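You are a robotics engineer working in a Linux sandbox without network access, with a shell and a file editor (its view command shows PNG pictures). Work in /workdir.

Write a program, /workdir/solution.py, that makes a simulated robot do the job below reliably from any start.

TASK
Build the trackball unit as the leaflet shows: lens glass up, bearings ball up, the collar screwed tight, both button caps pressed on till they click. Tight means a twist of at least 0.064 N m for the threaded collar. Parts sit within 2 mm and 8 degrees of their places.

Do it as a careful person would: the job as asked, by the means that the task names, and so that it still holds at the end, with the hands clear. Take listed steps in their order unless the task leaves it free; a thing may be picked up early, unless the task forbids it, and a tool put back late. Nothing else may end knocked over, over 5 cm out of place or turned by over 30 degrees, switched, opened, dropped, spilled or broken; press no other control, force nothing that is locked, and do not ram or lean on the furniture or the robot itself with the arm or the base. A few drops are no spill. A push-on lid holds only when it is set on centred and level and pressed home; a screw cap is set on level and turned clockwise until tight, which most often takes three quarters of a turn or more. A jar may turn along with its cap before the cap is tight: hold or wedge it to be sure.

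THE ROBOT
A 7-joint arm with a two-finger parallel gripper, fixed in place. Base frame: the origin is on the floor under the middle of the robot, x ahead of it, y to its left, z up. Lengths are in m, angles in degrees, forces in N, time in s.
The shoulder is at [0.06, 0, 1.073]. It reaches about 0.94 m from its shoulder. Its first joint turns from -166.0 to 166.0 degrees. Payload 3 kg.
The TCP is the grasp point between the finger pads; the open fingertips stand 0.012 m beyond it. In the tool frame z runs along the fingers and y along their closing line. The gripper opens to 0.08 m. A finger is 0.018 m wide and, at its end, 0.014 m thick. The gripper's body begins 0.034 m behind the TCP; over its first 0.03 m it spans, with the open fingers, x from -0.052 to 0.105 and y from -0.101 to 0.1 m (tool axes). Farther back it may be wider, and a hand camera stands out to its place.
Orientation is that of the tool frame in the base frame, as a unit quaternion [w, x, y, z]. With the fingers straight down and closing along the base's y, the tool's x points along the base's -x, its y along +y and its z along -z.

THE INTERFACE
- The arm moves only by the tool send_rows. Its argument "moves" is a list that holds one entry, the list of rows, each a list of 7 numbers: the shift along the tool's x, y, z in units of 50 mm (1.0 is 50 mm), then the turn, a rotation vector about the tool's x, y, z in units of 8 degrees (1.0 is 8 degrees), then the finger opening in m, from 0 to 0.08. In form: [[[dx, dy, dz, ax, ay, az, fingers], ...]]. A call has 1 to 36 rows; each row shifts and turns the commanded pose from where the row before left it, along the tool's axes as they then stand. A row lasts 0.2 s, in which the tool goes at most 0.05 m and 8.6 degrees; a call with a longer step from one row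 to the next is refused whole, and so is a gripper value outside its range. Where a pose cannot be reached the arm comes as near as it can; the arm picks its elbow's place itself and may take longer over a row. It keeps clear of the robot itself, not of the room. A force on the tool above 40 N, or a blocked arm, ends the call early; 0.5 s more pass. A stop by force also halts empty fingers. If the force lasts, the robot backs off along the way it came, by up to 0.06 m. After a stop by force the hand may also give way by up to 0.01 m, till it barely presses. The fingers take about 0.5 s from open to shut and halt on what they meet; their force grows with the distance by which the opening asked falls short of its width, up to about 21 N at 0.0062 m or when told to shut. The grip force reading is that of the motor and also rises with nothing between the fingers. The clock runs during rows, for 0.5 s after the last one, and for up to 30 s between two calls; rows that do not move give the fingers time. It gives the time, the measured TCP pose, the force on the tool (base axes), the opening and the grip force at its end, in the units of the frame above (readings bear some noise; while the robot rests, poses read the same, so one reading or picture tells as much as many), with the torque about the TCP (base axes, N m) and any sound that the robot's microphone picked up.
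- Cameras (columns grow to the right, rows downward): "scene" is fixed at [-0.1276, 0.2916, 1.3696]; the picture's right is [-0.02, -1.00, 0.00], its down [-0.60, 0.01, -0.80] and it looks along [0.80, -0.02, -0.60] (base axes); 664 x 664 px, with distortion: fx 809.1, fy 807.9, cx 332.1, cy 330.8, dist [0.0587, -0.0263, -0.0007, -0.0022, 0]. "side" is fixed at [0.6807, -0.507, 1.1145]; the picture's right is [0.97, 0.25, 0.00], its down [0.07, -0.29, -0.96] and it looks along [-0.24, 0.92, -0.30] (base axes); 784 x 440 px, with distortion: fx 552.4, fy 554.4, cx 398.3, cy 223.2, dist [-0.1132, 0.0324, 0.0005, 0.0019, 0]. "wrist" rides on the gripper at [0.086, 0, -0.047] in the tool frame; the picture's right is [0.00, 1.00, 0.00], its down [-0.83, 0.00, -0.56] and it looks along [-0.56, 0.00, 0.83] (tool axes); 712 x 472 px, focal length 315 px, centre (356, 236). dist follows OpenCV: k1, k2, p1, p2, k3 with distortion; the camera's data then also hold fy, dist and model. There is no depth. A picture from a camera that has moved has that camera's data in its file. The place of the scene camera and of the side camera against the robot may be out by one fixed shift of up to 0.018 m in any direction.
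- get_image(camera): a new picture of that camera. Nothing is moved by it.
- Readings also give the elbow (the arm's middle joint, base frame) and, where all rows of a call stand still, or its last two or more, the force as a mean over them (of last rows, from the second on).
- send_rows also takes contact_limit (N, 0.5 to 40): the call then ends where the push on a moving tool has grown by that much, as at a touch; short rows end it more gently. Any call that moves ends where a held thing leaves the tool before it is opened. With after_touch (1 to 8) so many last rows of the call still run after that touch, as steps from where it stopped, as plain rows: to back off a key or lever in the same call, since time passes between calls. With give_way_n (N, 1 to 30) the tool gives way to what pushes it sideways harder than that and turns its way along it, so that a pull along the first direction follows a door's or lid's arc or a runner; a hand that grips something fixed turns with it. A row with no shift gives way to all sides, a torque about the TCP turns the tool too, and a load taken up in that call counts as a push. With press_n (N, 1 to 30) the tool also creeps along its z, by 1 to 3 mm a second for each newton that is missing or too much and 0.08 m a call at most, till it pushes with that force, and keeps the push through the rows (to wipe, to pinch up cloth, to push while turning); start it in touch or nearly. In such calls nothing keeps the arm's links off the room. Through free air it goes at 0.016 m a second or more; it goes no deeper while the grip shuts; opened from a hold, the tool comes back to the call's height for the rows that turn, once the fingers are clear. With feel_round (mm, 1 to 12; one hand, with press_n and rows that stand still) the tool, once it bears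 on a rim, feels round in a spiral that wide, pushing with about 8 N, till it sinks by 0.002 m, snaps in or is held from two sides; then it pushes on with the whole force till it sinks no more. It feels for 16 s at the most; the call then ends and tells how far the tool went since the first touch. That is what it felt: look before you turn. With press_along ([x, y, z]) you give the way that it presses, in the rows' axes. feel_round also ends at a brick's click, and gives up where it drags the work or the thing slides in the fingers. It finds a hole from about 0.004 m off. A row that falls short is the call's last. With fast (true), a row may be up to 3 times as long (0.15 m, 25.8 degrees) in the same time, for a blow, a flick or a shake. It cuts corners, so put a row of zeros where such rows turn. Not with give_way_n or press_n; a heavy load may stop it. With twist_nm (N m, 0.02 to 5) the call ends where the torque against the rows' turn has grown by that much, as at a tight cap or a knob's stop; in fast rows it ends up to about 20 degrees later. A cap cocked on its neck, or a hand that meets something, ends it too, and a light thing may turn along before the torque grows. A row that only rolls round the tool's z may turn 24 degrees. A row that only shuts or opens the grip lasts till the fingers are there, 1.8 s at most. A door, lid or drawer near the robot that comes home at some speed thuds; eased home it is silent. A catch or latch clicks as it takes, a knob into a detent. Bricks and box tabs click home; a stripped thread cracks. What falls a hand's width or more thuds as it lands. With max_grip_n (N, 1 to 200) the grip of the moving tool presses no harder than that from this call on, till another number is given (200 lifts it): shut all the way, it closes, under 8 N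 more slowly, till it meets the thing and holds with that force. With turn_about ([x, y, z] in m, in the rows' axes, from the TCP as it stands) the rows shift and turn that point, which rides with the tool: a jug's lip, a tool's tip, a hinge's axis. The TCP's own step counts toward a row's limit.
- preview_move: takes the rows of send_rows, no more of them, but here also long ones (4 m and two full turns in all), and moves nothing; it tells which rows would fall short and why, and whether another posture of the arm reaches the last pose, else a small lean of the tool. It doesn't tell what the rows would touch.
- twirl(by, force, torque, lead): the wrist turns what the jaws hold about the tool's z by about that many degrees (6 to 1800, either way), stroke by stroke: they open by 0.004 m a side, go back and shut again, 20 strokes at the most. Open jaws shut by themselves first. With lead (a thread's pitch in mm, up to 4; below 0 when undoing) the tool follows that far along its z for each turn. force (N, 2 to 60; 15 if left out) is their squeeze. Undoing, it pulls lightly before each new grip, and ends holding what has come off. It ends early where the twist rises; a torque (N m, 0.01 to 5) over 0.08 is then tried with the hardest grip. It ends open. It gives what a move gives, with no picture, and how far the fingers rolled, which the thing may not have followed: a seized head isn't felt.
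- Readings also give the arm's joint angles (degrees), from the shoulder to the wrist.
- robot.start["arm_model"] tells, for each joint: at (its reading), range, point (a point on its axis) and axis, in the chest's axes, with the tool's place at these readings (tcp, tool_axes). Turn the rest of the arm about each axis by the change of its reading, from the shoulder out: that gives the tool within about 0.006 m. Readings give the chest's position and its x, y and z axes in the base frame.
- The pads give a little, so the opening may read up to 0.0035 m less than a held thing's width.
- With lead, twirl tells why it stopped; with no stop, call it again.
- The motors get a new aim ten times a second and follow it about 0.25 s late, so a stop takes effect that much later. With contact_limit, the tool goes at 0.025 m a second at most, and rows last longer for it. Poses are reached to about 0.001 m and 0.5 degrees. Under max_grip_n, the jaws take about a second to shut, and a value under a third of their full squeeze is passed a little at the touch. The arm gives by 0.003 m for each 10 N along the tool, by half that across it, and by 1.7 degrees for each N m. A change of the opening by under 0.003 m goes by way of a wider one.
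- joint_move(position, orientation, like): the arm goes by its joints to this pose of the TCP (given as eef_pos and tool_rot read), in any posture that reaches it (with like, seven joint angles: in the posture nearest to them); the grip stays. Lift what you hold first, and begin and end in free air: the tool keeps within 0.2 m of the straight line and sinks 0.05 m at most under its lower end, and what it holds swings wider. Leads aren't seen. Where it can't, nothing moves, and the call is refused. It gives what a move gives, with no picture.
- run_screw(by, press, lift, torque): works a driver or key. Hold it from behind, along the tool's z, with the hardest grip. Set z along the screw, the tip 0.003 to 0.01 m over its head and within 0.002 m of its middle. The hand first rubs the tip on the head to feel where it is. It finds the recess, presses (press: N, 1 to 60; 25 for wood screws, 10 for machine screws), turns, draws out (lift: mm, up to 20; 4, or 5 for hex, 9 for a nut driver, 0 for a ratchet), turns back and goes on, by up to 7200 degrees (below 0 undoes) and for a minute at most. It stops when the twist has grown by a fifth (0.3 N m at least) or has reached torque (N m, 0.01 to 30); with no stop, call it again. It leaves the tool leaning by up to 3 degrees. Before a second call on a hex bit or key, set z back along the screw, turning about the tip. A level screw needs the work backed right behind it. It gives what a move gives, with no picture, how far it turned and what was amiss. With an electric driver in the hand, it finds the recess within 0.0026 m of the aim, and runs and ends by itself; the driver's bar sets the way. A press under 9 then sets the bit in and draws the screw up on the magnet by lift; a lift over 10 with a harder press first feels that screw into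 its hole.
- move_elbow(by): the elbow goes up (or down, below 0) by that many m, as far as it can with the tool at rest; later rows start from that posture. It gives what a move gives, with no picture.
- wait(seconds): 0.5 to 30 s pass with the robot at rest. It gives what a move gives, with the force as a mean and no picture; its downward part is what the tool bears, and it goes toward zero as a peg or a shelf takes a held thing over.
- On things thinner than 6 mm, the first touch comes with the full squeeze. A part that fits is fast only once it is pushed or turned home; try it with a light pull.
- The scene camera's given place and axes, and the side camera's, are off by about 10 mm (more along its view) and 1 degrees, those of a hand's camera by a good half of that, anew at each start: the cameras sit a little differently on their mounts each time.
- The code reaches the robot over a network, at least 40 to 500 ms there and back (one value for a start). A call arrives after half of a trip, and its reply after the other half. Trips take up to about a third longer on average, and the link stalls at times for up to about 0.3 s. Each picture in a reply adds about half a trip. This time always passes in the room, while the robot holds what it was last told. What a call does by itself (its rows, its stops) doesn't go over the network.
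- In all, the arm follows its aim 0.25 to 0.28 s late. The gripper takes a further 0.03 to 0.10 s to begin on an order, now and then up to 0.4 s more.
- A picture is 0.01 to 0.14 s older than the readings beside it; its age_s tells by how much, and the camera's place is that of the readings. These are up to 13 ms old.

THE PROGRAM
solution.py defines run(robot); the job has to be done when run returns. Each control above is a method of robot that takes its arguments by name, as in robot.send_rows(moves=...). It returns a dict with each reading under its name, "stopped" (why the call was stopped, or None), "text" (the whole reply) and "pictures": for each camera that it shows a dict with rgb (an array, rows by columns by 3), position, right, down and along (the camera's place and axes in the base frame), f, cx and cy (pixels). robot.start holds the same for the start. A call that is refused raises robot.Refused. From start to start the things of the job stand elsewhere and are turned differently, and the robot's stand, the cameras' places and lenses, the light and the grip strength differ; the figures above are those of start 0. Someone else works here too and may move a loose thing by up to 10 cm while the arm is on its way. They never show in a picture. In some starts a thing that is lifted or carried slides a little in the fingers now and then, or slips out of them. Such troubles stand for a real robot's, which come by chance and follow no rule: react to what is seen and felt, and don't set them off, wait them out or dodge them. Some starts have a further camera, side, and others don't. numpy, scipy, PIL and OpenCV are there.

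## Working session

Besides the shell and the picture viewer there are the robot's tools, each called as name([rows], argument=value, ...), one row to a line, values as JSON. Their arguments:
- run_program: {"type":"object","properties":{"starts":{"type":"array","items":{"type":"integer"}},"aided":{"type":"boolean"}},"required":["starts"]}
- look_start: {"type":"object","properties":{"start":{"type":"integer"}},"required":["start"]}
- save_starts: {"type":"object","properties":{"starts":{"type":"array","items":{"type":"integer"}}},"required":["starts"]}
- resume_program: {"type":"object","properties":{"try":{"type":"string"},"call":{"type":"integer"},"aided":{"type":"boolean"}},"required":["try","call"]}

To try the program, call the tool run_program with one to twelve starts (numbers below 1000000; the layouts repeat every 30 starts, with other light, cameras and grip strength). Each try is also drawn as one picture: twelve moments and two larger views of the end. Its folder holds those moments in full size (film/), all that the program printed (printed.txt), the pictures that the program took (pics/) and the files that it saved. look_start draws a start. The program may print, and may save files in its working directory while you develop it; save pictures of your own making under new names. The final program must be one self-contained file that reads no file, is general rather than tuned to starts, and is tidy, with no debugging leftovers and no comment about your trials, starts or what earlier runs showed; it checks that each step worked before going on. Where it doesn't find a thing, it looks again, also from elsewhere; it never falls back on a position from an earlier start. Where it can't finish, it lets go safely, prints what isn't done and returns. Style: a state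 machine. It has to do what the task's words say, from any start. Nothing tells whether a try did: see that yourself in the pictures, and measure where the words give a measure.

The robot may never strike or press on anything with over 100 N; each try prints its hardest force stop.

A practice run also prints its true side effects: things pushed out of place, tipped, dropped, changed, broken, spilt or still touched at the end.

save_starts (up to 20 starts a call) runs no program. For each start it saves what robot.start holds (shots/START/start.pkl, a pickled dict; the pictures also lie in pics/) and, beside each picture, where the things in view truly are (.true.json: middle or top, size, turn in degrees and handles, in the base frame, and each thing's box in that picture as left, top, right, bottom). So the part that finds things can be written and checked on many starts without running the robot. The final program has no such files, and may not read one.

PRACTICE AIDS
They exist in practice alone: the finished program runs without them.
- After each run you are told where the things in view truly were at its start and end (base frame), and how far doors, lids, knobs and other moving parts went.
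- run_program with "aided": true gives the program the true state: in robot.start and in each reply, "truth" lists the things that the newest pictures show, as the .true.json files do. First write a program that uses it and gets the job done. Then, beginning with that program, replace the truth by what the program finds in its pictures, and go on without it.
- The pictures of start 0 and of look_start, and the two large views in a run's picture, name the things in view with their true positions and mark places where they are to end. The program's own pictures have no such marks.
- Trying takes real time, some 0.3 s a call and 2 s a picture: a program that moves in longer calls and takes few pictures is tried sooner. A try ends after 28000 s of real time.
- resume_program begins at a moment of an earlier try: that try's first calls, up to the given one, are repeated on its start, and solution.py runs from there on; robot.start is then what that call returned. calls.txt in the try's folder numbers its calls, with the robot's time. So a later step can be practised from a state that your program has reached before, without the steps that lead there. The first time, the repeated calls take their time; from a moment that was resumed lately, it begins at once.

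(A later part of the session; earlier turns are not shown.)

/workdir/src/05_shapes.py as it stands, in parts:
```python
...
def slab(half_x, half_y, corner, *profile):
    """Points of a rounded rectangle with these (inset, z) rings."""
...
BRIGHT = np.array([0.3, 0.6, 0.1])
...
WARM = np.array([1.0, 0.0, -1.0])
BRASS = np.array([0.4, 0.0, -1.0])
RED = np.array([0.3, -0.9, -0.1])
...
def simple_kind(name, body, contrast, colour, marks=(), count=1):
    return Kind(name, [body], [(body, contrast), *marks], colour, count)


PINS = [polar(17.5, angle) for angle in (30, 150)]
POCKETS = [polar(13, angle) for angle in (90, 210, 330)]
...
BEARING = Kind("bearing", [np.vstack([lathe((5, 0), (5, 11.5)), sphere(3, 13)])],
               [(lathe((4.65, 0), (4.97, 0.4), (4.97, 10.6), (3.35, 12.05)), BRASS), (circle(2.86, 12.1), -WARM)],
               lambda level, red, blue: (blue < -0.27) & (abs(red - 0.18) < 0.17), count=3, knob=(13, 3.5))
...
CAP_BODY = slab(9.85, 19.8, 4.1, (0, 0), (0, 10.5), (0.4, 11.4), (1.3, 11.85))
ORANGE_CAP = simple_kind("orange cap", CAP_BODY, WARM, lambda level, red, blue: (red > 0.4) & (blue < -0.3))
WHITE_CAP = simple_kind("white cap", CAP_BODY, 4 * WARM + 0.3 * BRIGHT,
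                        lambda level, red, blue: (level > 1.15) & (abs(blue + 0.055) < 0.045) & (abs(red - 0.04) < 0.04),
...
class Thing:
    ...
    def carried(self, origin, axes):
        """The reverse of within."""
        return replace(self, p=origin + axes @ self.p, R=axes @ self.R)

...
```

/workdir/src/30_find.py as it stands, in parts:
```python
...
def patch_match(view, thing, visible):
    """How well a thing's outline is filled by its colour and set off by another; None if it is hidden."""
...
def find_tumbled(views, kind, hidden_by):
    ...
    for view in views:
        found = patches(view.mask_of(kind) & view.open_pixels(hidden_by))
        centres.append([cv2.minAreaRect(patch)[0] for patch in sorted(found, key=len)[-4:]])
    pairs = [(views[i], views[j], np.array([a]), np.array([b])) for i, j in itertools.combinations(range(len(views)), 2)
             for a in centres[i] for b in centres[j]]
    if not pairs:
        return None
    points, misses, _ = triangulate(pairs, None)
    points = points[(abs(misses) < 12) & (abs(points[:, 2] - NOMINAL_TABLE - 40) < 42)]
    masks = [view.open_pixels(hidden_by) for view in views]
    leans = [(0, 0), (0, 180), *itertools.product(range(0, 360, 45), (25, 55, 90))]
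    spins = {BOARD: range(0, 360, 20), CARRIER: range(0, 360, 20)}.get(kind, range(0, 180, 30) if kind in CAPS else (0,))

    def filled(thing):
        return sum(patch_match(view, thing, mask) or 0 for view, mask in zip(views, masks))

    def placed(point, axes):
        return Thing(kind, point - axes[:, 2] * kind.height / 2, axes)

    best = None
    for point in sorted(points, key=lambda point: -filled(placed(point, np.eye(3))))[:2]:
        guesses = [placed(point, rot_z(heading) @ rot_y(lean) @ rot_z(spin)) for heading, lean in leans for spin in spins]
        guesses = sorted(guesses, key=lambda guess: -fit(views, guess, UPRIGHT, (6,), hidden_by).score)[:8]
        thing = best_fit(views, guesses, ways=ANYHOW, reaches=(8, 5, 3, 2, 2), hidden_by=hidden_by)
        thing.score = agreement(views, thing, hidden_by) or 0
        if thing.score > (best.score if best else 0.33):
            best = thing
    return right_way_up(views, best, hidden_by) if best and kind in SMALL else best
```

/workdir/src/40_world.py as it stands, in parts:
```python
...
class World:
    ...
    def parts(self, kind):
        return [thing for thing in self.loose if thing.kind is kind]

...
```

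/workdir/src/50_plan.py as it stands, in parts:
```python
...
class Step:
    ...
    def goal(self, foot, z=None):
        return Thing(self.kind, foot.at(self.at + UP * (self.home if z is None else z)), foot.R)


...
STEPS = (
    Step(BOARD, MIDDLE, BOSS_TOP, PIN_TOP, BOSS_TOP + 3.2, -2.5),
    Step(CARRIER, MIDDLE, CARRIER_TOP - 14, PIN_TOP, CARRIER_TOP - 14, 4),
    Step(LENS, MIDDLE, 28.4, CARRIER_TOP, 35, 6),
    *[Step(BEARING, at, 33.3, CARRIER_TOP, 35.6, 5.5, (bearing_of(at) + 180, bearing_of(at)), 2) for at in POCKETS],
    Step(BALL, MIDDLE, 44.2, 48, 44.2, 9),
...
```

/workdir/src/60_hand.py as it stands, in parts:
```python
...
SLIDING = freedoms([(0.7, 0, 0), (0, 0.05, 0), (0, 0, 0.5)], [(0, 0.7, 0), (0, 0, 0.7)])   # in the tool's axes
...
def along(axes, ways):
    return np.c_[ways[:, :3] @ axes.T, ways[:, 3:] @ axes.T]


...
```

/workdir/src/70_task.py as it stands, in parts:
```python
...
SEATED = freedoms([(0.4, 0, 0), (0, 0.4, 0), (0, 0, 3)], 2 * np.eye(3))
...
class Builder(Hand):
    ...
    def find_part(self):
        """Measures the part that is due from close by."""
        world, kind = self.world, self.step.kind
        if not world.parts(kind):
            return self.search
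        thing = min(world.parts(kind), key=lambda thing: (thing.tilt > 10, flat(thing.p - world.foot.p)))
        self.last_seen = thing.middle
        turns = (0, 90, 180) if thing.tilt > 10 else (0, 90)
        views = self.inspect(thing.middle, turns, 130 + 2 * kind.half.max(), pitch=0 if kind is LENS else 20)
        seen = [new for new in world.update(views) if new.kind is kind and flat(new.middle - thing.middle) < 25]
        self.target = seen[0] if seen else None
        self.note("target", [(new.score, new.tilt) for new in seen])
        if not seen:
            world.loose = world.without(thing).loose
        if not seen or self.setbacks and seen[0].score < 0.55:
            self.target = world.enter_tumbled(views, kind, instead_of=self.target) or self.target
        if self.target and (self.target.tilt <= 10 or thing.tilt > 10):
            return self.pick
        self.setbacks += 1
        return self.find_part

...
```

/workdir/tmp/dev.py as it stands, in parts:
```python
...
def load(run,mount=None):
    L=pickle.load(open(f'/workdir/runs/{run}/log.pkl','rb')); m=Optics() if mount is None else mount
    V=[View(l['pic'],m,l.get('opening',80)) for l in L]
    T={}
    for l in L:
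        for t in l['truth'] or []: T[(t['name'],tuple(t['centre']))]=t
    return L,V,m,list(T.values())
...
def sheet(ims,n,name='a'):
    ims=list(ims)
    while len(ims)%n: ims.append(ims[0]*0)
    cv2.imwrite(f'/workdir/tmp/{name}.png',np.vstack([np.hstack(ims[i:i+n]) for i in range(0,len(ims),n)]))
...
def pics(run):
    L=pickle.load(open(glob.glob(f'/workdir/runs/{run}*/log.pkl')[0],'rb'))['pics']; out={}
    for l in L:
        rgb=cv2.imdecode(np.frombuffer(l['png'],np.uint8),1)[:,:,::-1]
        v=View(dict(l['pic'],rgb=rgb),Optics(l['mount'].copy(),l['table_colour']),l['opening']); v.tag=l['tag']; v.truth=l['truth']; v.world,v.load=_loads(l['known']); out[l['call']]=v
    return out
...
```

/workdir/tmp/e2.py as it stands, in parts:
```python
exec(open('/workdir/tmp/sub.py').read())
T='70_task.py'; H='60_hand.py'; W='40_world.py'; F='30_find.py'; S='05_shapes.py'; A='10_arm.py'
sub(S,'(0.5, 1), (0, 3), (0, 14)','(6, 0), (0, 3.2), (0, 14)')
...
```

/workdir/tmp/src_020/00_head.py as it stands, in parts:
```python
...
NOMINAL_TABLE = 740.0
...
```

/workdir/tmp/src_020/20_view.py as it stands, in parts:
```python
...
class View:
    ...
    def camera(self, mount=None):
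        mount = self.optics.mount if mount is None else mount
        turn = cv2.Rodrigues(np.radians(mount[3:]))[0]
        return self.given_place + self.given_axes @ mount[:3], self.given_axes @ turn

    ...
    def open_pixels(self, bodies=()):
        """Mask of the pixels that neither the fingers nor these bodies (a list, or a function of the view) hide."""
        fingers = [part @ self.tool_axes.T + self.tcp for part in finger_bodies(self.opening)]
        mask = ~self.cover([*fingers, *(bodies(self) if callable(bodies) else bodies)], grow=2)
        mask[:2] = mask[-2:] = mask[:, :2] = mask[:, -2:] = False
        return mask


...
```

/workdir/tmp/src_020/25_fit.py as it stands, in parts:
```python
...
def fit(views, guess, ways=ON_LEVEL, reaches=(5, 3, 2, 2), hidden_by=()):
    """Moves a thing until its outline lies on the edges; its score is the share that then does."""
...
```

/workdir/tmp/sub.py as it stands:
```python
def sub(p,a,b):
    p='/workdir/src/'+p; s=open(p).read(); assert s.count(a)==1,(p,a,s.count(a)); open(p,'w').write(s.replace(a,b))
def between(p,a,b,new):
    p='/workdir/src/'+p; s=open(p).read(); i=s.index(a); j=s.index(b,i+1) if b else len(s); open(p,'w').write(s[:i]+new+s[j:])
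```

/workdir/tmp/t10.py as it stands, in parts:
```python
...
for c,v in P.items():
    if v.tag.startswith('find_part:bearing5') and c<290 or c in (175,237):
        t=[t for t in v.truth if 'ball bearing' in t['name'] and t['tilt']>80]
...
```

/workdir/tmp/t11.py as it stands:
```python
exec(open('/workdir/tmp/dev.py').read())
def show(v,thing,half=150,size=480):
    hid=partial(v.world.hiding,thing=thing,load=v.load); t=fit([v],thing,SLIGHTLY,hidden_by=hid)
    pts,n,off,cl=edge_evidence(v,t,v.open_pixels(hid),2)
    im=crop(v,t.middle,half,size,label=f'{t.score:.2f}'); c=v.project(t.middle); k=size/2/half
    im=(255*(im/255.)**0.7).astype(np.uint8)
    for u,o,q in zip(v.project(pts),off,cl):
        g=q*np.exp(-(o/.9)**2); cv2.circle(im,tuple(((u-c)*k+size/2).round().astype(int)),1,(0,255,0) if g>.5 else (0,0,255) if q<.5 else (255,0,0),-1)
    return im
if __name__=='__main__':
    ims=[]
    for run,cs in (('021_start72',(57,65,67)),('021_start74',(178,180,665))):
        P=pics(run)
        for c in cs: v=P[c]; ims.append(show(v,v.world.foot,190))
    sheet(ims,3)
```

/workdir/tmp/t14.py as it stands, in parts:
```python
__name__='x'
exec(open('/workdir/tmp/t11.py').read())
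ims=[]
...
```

```bash
cd /workdir && time python3 tmp/t16.py 021 "white cap" "orange cap" 2>&1 | tail -40
cat > tmp/t17.py <<'E'
# edge overlays of caps in find_part
exec(open('/workdir/tmp/t11.py').read().split("if __name__")[0])
ims=[]
for run in sys.argv[2:]:
    P=pics(run)
    for c,v in P.items():
        if v.tag.startswith('find_part:'+sys.argv[1]):
            kind=STEPS[len(v.world.fitted)].kind; t=v.world.parts(kind)[0]
            t=fit([v],t)
            im=show(v,t,60,330); m=patch_match(v,t,v.open_pixels(v.world.screens))
            cv2.putText(im,f'{run[-2:]} {c} m {m or 0:.2f}',(70,16),0,.55,(0,0,255),2); ims.append(im)
sheet(ims[:16],4)
E
python3 tmp/t17.py white 021_start67 021_start70 021_start72 021_start61 021_start63 021_start64
```

```text
61 ora49 whi64
63 ora46 ora49 whi75
64 ora73 whi63
66 
67 ora51 ora50 [323 white cap NONE true tilt 0 d 1] whi70
68 ora51 whi41
69 
70 ora61 ora36 whi46
72 ora43 whi35 whi61
73 ora56 whi49
74 ora62 whi53 whi60 whi44
75 
real	0m12.076s
user	0m11.753s
sys	0m0.533s
```

View /workdir/tmp/a.png

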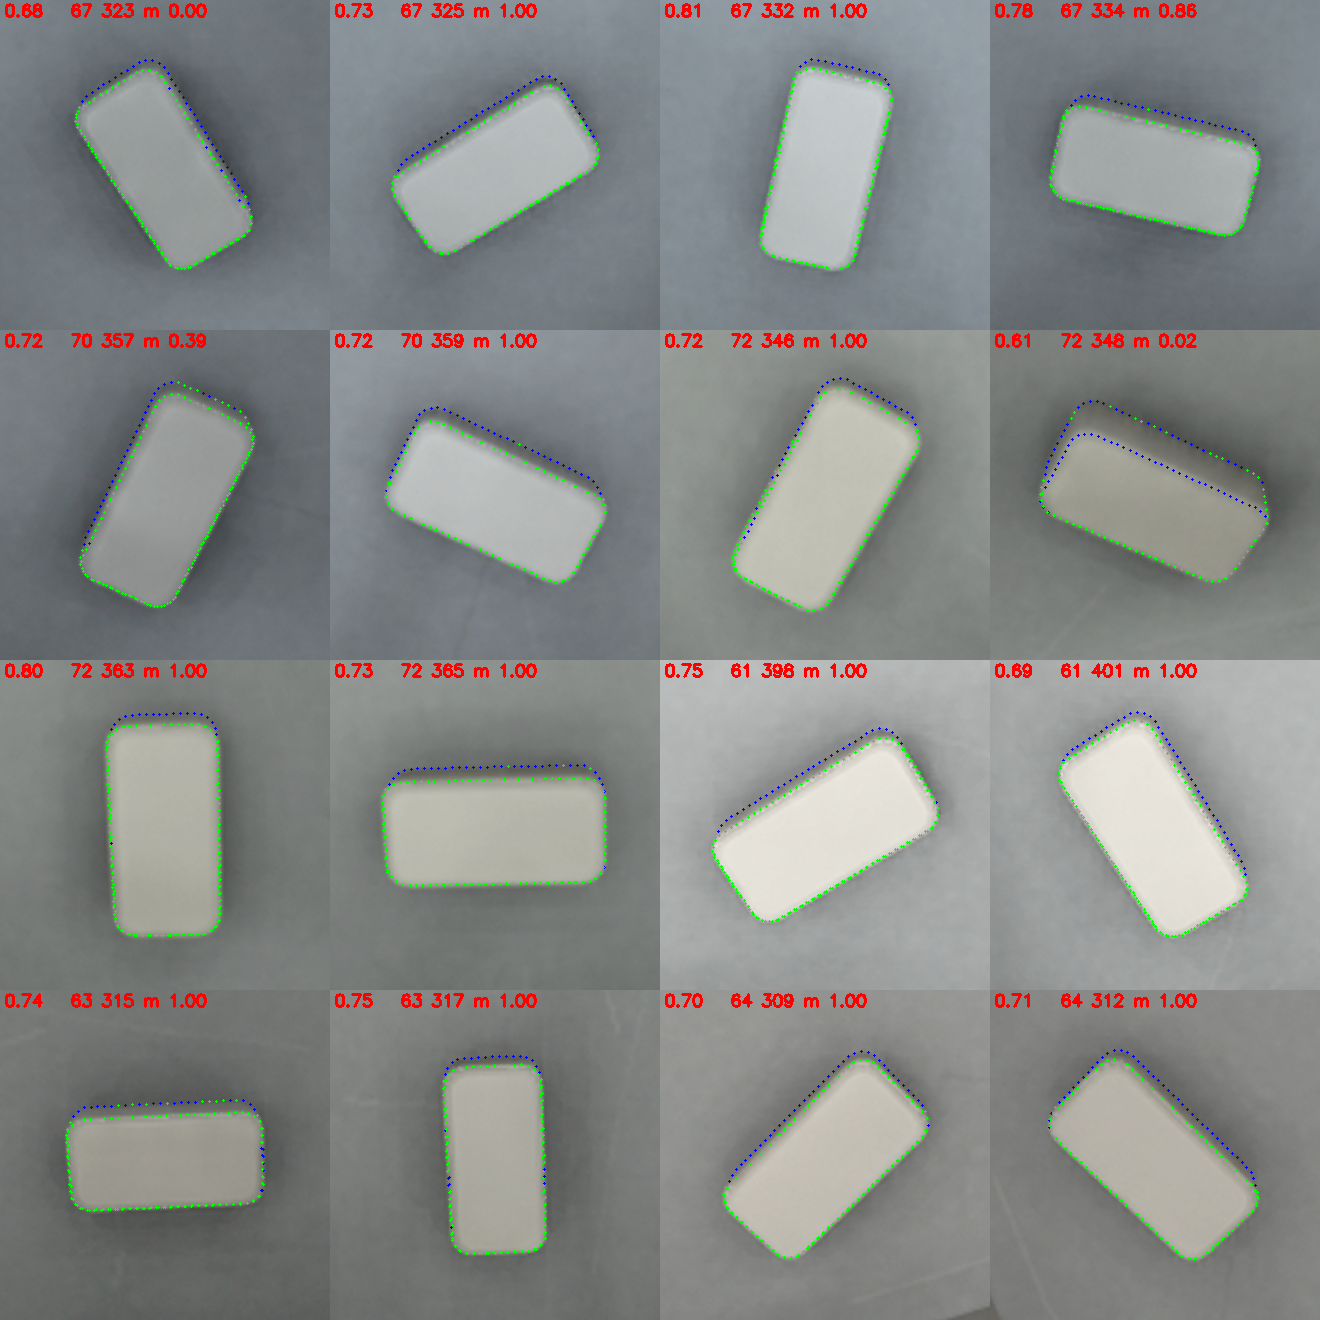

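```bash
cd /workdir && python3 tmp/t17.py orange 021_start70 021_start72 021_start63 021_start61 021_start68 021_start64
```

```text
(no output)
```

View /workdir/tmp/a.png

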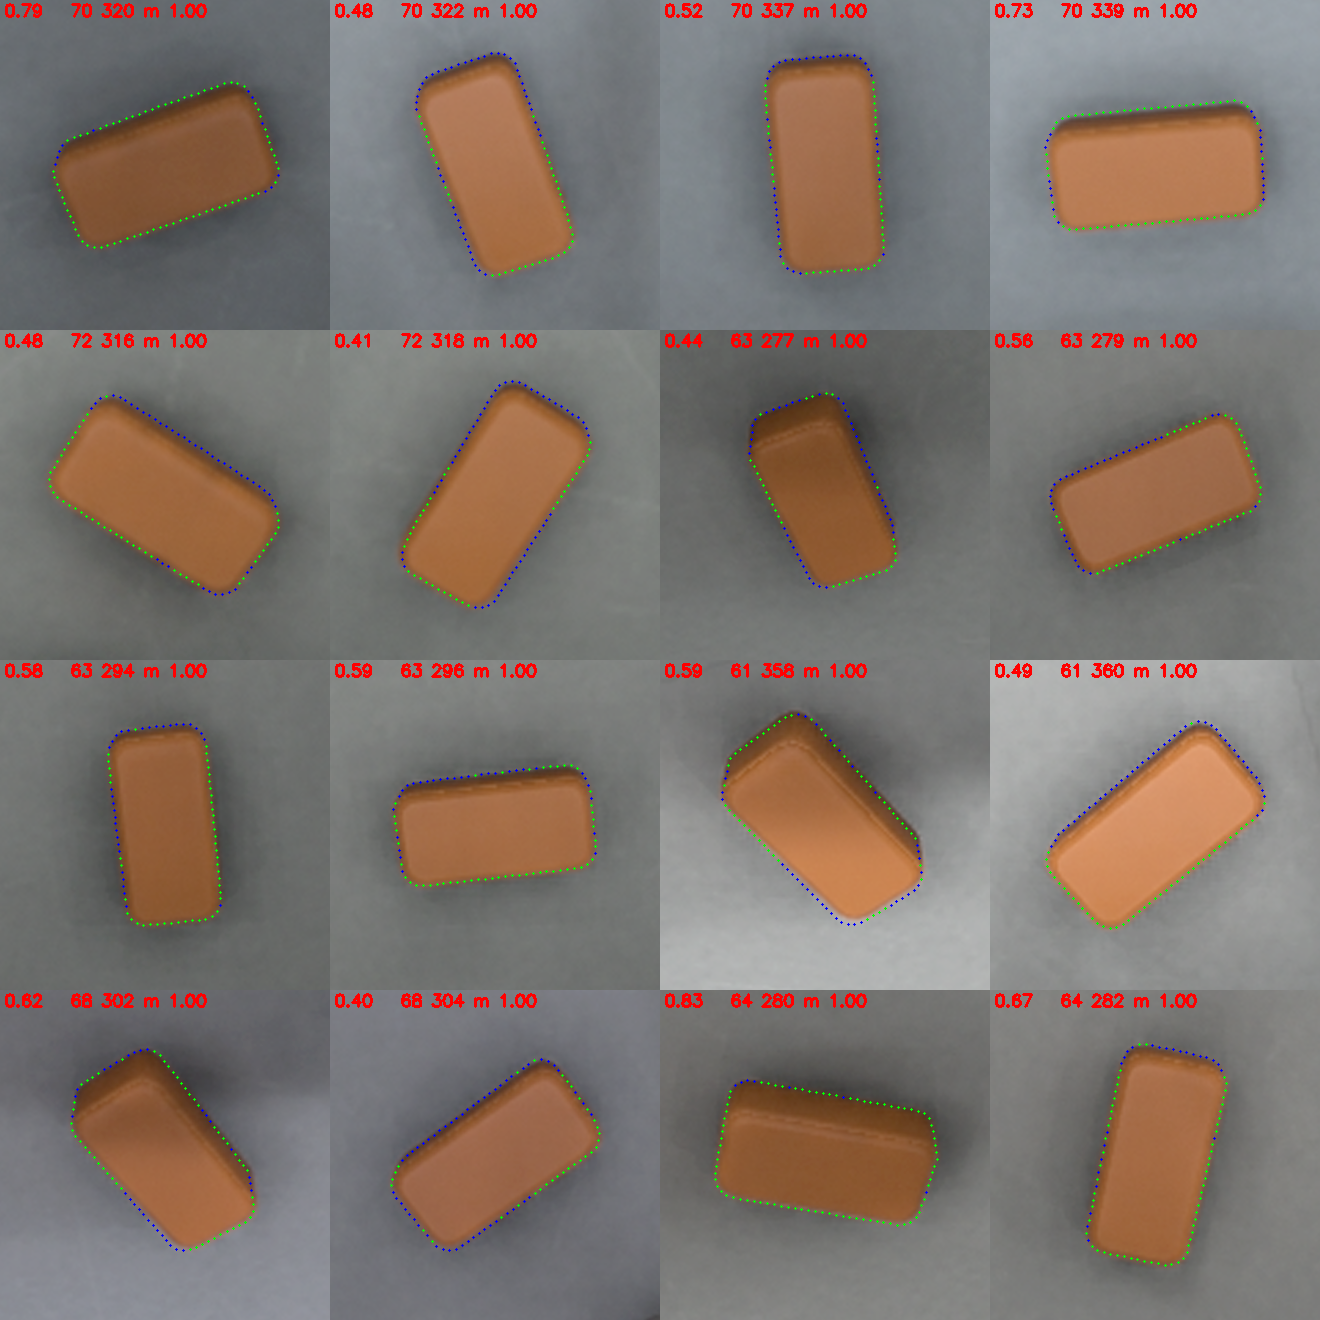

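```bash
cd /workdir && cat > tmp/t18.py <<'E'
exec(open('/workdir/tmp/dev.py').read())
V=[]
for d in sorted(glob.glob('/workdir/runs/02[01]_*')):
    P=pics(d.split('/')[-1])
    V+=[v for v in P.values() if 'orange' in v.tag and v.tag.split(':')[0] in ('find_part','pick','insert','release')]
print(len(V))
for con in [(1,0,-1),(0.6,0,-1),(0.4,0,-1),(0.25,0,-1),(0.1,0,-1),(0.35,-0.3,-0.7)]:
    ORANGE_CAP.outline=[(CAP_BODY,np.array(con,float))]
    out={}
    for v in V:
        tag=v.tag.split(':')[0]
        if tag in('find_part','pick'):
            if v.load or not v.world.parts(ORANGE_CAP): continue
            t=v.world.parts(ORANGE_CAP)[0]; f=fit([v],t,hidden_by=partial(v.world.hiding,thing=t))
        elif tag=='insert':
            t=v.load.carried(v.tcp,v.tool_axes); f=fit([v],t,along(v.tool_axes,SLIDING),(4,2,2))
        else:
            t=STEPS[8].goal(v.world.foot); f=fit([v],t,SEATED,(4,3,2,2),hidden_by=partial(v.world.hiding,thing=t))
        T=[x for x in v.truth or [] if 'cap' in x['name']]
        if not T: continue
        e=min((f.middle-np.array(x['centre'])*1000 for x in T),key=np.linalg.norm)
        if np.linalg.norm(e)<6: out.setdefault(tag,[]).append([f.score,*(e@v.tool_axes)])
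    print(con)
    for k,a in out.items(): a=np.array(a); print('  ',k,len(a),'min',a[:,0].min().round(2),'mean',a.mean(0),'sd',a.std(0)[1:])
E
python3 tmp/t18.py
```

```text
Traceback (most recent call last):
  File "/workdir/tmp/t18.py", line 4, in <module>
    P=pics(d.split('/')[-1])
  File "<string>", line 31, in pics
IndexError: list index out of range
```

```bash
cd /workdir && ls runs/020_start61 runs/021_start61; sed -i 's#02\[01\]_#021_#' tmp/t18.py && python3 tmp/t18.py
```

```text
runs/020_start61:
calls.log
calls.txt
dev.log
film.png
printed.txt
solution.py

runs/021_start61:
calls.log
calls.txt
dev.log
film
film.png
log.pkl
pics
printed.txt
solution.py
57
(1, 0, -1)
   find_part 24 min 0.36 mean [ 0.59  0.31 -0.03 -0.15] sd [0.52 0.35 0.31]
   pick 12 min 0.48 mean [ 0.67 -0.09 -0.01 -0.23] sd [0.41 0.27 0.26]
   insert 9 min 0.7 mean [ 0.88 -0.23 -0.07  0.01] sd [0.53 0.25 0.33]
   release 9 min 0.0 mean [ 0.63 -0.11 -0.55  0.38] sd [0.45 0.86 0.55]
(0.6, 0, -1)
   find_part 24 min 0.68 mean [ 0.85  0.48 -0.06 -0.13] sd [0.34 0.35 0.28]
   pick 12 min 0.69 mean [ 0.88  0.48 -0.03 -0.24] sd [0.44 0.26 0.27]
   insert 9 min 0.91 mean [ 0.94  0.05 -0.07 -0.  ] sd [0.28 0.25 0.37]
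   release 9 min 0.0 mean [ 0.63 -0.18 -0.55  0.46] sd [0.46 0.86 0.52]
(0.4, 0, -1)
   find_part 24 min 0.9 mean [ 0.95  0.49 -0.05 -0.13] sd [0.33 0.35 0.28]
   pick 12 min 0.75 mean [ 0.89  0.54 -0.03 -0.24] sd [0.44 0.26 0.27]
   insert 9 min 0.91 mean [ 0.94 -0.16 -0.07  0.16] sd [0.38 0.25 0.39]
   release 9 min 0.0 mean [ 0.61 -0.27 -0.56  0.56] sd [0.47 0.86 0.47]
(0.25, 0, -1)
   find_part 24 min 0.93 mean [ 0.97  0.5  -0.04 -0.13] sd [0.33 0.35 0.28]
   pick 12 min 0.7 mean [ 0.83  0.57 -0.02 -0.24] sd [0.43 0.27 0.27]
   insert 9 min 0.9 mean [ 0.93 -0.33 -0.07  0.28] sd [0.46 0.25 0.43]
   release 9 min 0.0 mean [ 0.6  -0.4  -0.55  0.71] sd [0.51 0.86 0.43]
(0.1, 0, -1)
   find_part 24 min 0.84 mean [ 0.93  0.5  -0.03 -0.13] sd [0.33 0.36 0.28]
   pick 12 min 0.64 mean [ 0.76  0.58 -0.01 -0.24] sd [0.43 0.28 0.28]
   insert 9 min 0.79 mean [ 0.9  -0.47 -0.07  0.37] sd [0.52 0.25 0.49]
   release 9 min 0.0 mean [ 0.53 -0.62 -0.56  0.95] sd [0.56 0.86 0.38]
(0.35, -0.3, -0.7)
   find_part 24 min 0.92 mean [ 0.96  0.5  -0.05 -0.13] sd [0.33 0.35 0.28]
   pick 12 min 0.7 mean [ 0.84  0.55 -0.02 -0.24] sd [0.43 0.27 0.27]
   insert 9 min 0.92 mean [ 0.94 -0.29 -0.07  0.25] sd [0.44 0.25 0.42]
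   release 9 min 0.0 mean [ 0.6  -0.36 -0.55  0.66] sd [0.5  0.86 0.44]
```

```bash
cd /workdir && cp -r src tmp/src_e2 && cat > tmp/e3.py <<'E'
exec(open('/workdir/tmp/sub.py').read())
sub('05_shapes.py','BRASS = np.array([0.4, 0.0, -1.0])','AMBER = np.array([0.4, 0.0, -1.0])')
sub('05_shapes.py','(3.35, 12.05)), BRASS)','(3.35, 12.05)), AMBER)')
sub('05_shapes.py','CAP_BODY, WARM, lambda','CAP_BODY, AMBER, lambda')
between('05_shapes.py','WHITE_CAP = ','PARTS = ','''WHITE_CAP = simple_kind("white cap", CAP_BODY, 4 * WARM + 0.3 * BRIGHT, ivory, [(slab(9.85, 19.8, 4.1, (0.3, 11.2)), BRIGHT)])
''')
sub('05_shapes.py','''PINS = [''','''def ivory(level, red, blue):
    """Warm white, judged against the light that falls round it."""
    around = cv2.resize(ndimage.median_filter(level[6::12, 6::12], 13), level.shape[::-1])
    return (level > 1.15 * np.clip(around, 0.65, 1)) & (abs(blue + 0.06) < 0.045) & (abs(red - 0.04) < 0.04)


PINS = [''')
sub('30_find.py','''    points = points[(abs(misses) < 12) & (abs(points[:, 2] - NOMINAL_TABLE - 40) < 42)]
''','''    near = np.min([np.linalg.norm(points - view.camera()[0], axis=1) for view in views], axis=0) < 350
    points = points[near & (abs(misses) < 12) & (abs(points[:, 2] - NOMINAL_TABLE - 40) < 42)]
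''')
sub('30_find.py','(best.score if best else 0.33)','(best.score if best else 0.45)')
sub('70_task.py','seen[0].score < 0.55','seen[0].score < 0.8')
E
python3 tmp/e3.py && time python3 tmp/t16.py 021 2>&1 | tail -40
```

```text
61 boa91 car85 car83 [128 lens e 0.6 tilt 90/90 s 0.90] [145 lens e 0.9 tilt 90/90 s 0.83] len91 bea85 bea82 bea80 bal80 col62 col60 ora82 whi64
63 boa97 car84 len92 bea90 bea85 bea73 bal68 col67 ora86 ora90 whi75
64 boa89 car85 len86 bea85 bea86 bea93 bal73 col61 ora83 whi63
66 boa98 car82 len85 len78 len78 len82 [141 lens NONE true tilt 0 d 499] [167 lens NONE true tilt 0 d 680] [190 lens NONE true tilt 0 d 511] [212 lens NONE true tilt 0 d 683] [231 lens NONE true tilt 0 d 851]
67 boa95 car85 len88 bea85 bea91 bea88 bea85 bea81 bal75 col76 ora85 ora82 whi60 whi75
68 boa93 car83 len92 len92 bea92 bea90 bea83 bal67 bal73 col62 ora82 whi74
69 boa98 [51 board e 1.6 tilt 26/25 s 0.90] [68 board e 2.4 tilt 25/25 s 0.90 BAD] boa94 boa94 [138 board e 1.6 tilt 24/24 s 0.73] [155 board e 1.2 tilt 25/24 s 0.75]
70 boa94 car82 len94 len92 bea85 bea74 bea72 bea90 bal72 col77 ora90 ora77 whi67
72 boa93 boa92 car84 len90 bea91 bea88 bea91 bal72 col71 ora74 whi65 whi61
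73 boa94 [50 board e 4.4 tilt 0/9 s 0.63 BAD] boa96 car83 len95 bea86 bea95 bea94 bea84 bal82 col65 ora72 whi49
74 boa93 car76 len90 bea80 bea82 bea83 bea90 bea82 [386 bearing e 0.5 tilt 90/90 s 0.79] [405 bearing e 0.3 tilt 90/90 s 0.57] [422 bearing e 0.9 tilt 90/90 s 0.68] [441 bearing e 0.7 tilt 90/90 s 0.69] [458 bearing e 0.3 tilt 90/90 s 0.79] bea89 bal60 col72 ora76 whi55 whi60 whi65
75 boa96 car85 len91 bea90 bea90 [167 bearing e 0.7 tilt 90/90 s 0.83] [186 bearing e 0.6 tilt 90/90 s 0.74] bea82 [229 bearing e 1.3 tilt 90/90 s 0.76] [248 bearing e 0.7 tilt 90/90 s 0.59] [265 bearing e 0.7 tilt 90/90 s 0.72] [282 bearing e 0.6 tilt 90/90 s 0.70] [299 bearing e 0.6 tilt 90/90 s 0.71] [316 bearing e 0.5 tilt 90/90 s 0.65]
real	1m26.068s
user	1m25.578s
sys	0m1.057s
```

```bash
cd /workdir && python3 mk.py
```

```text
98271
```

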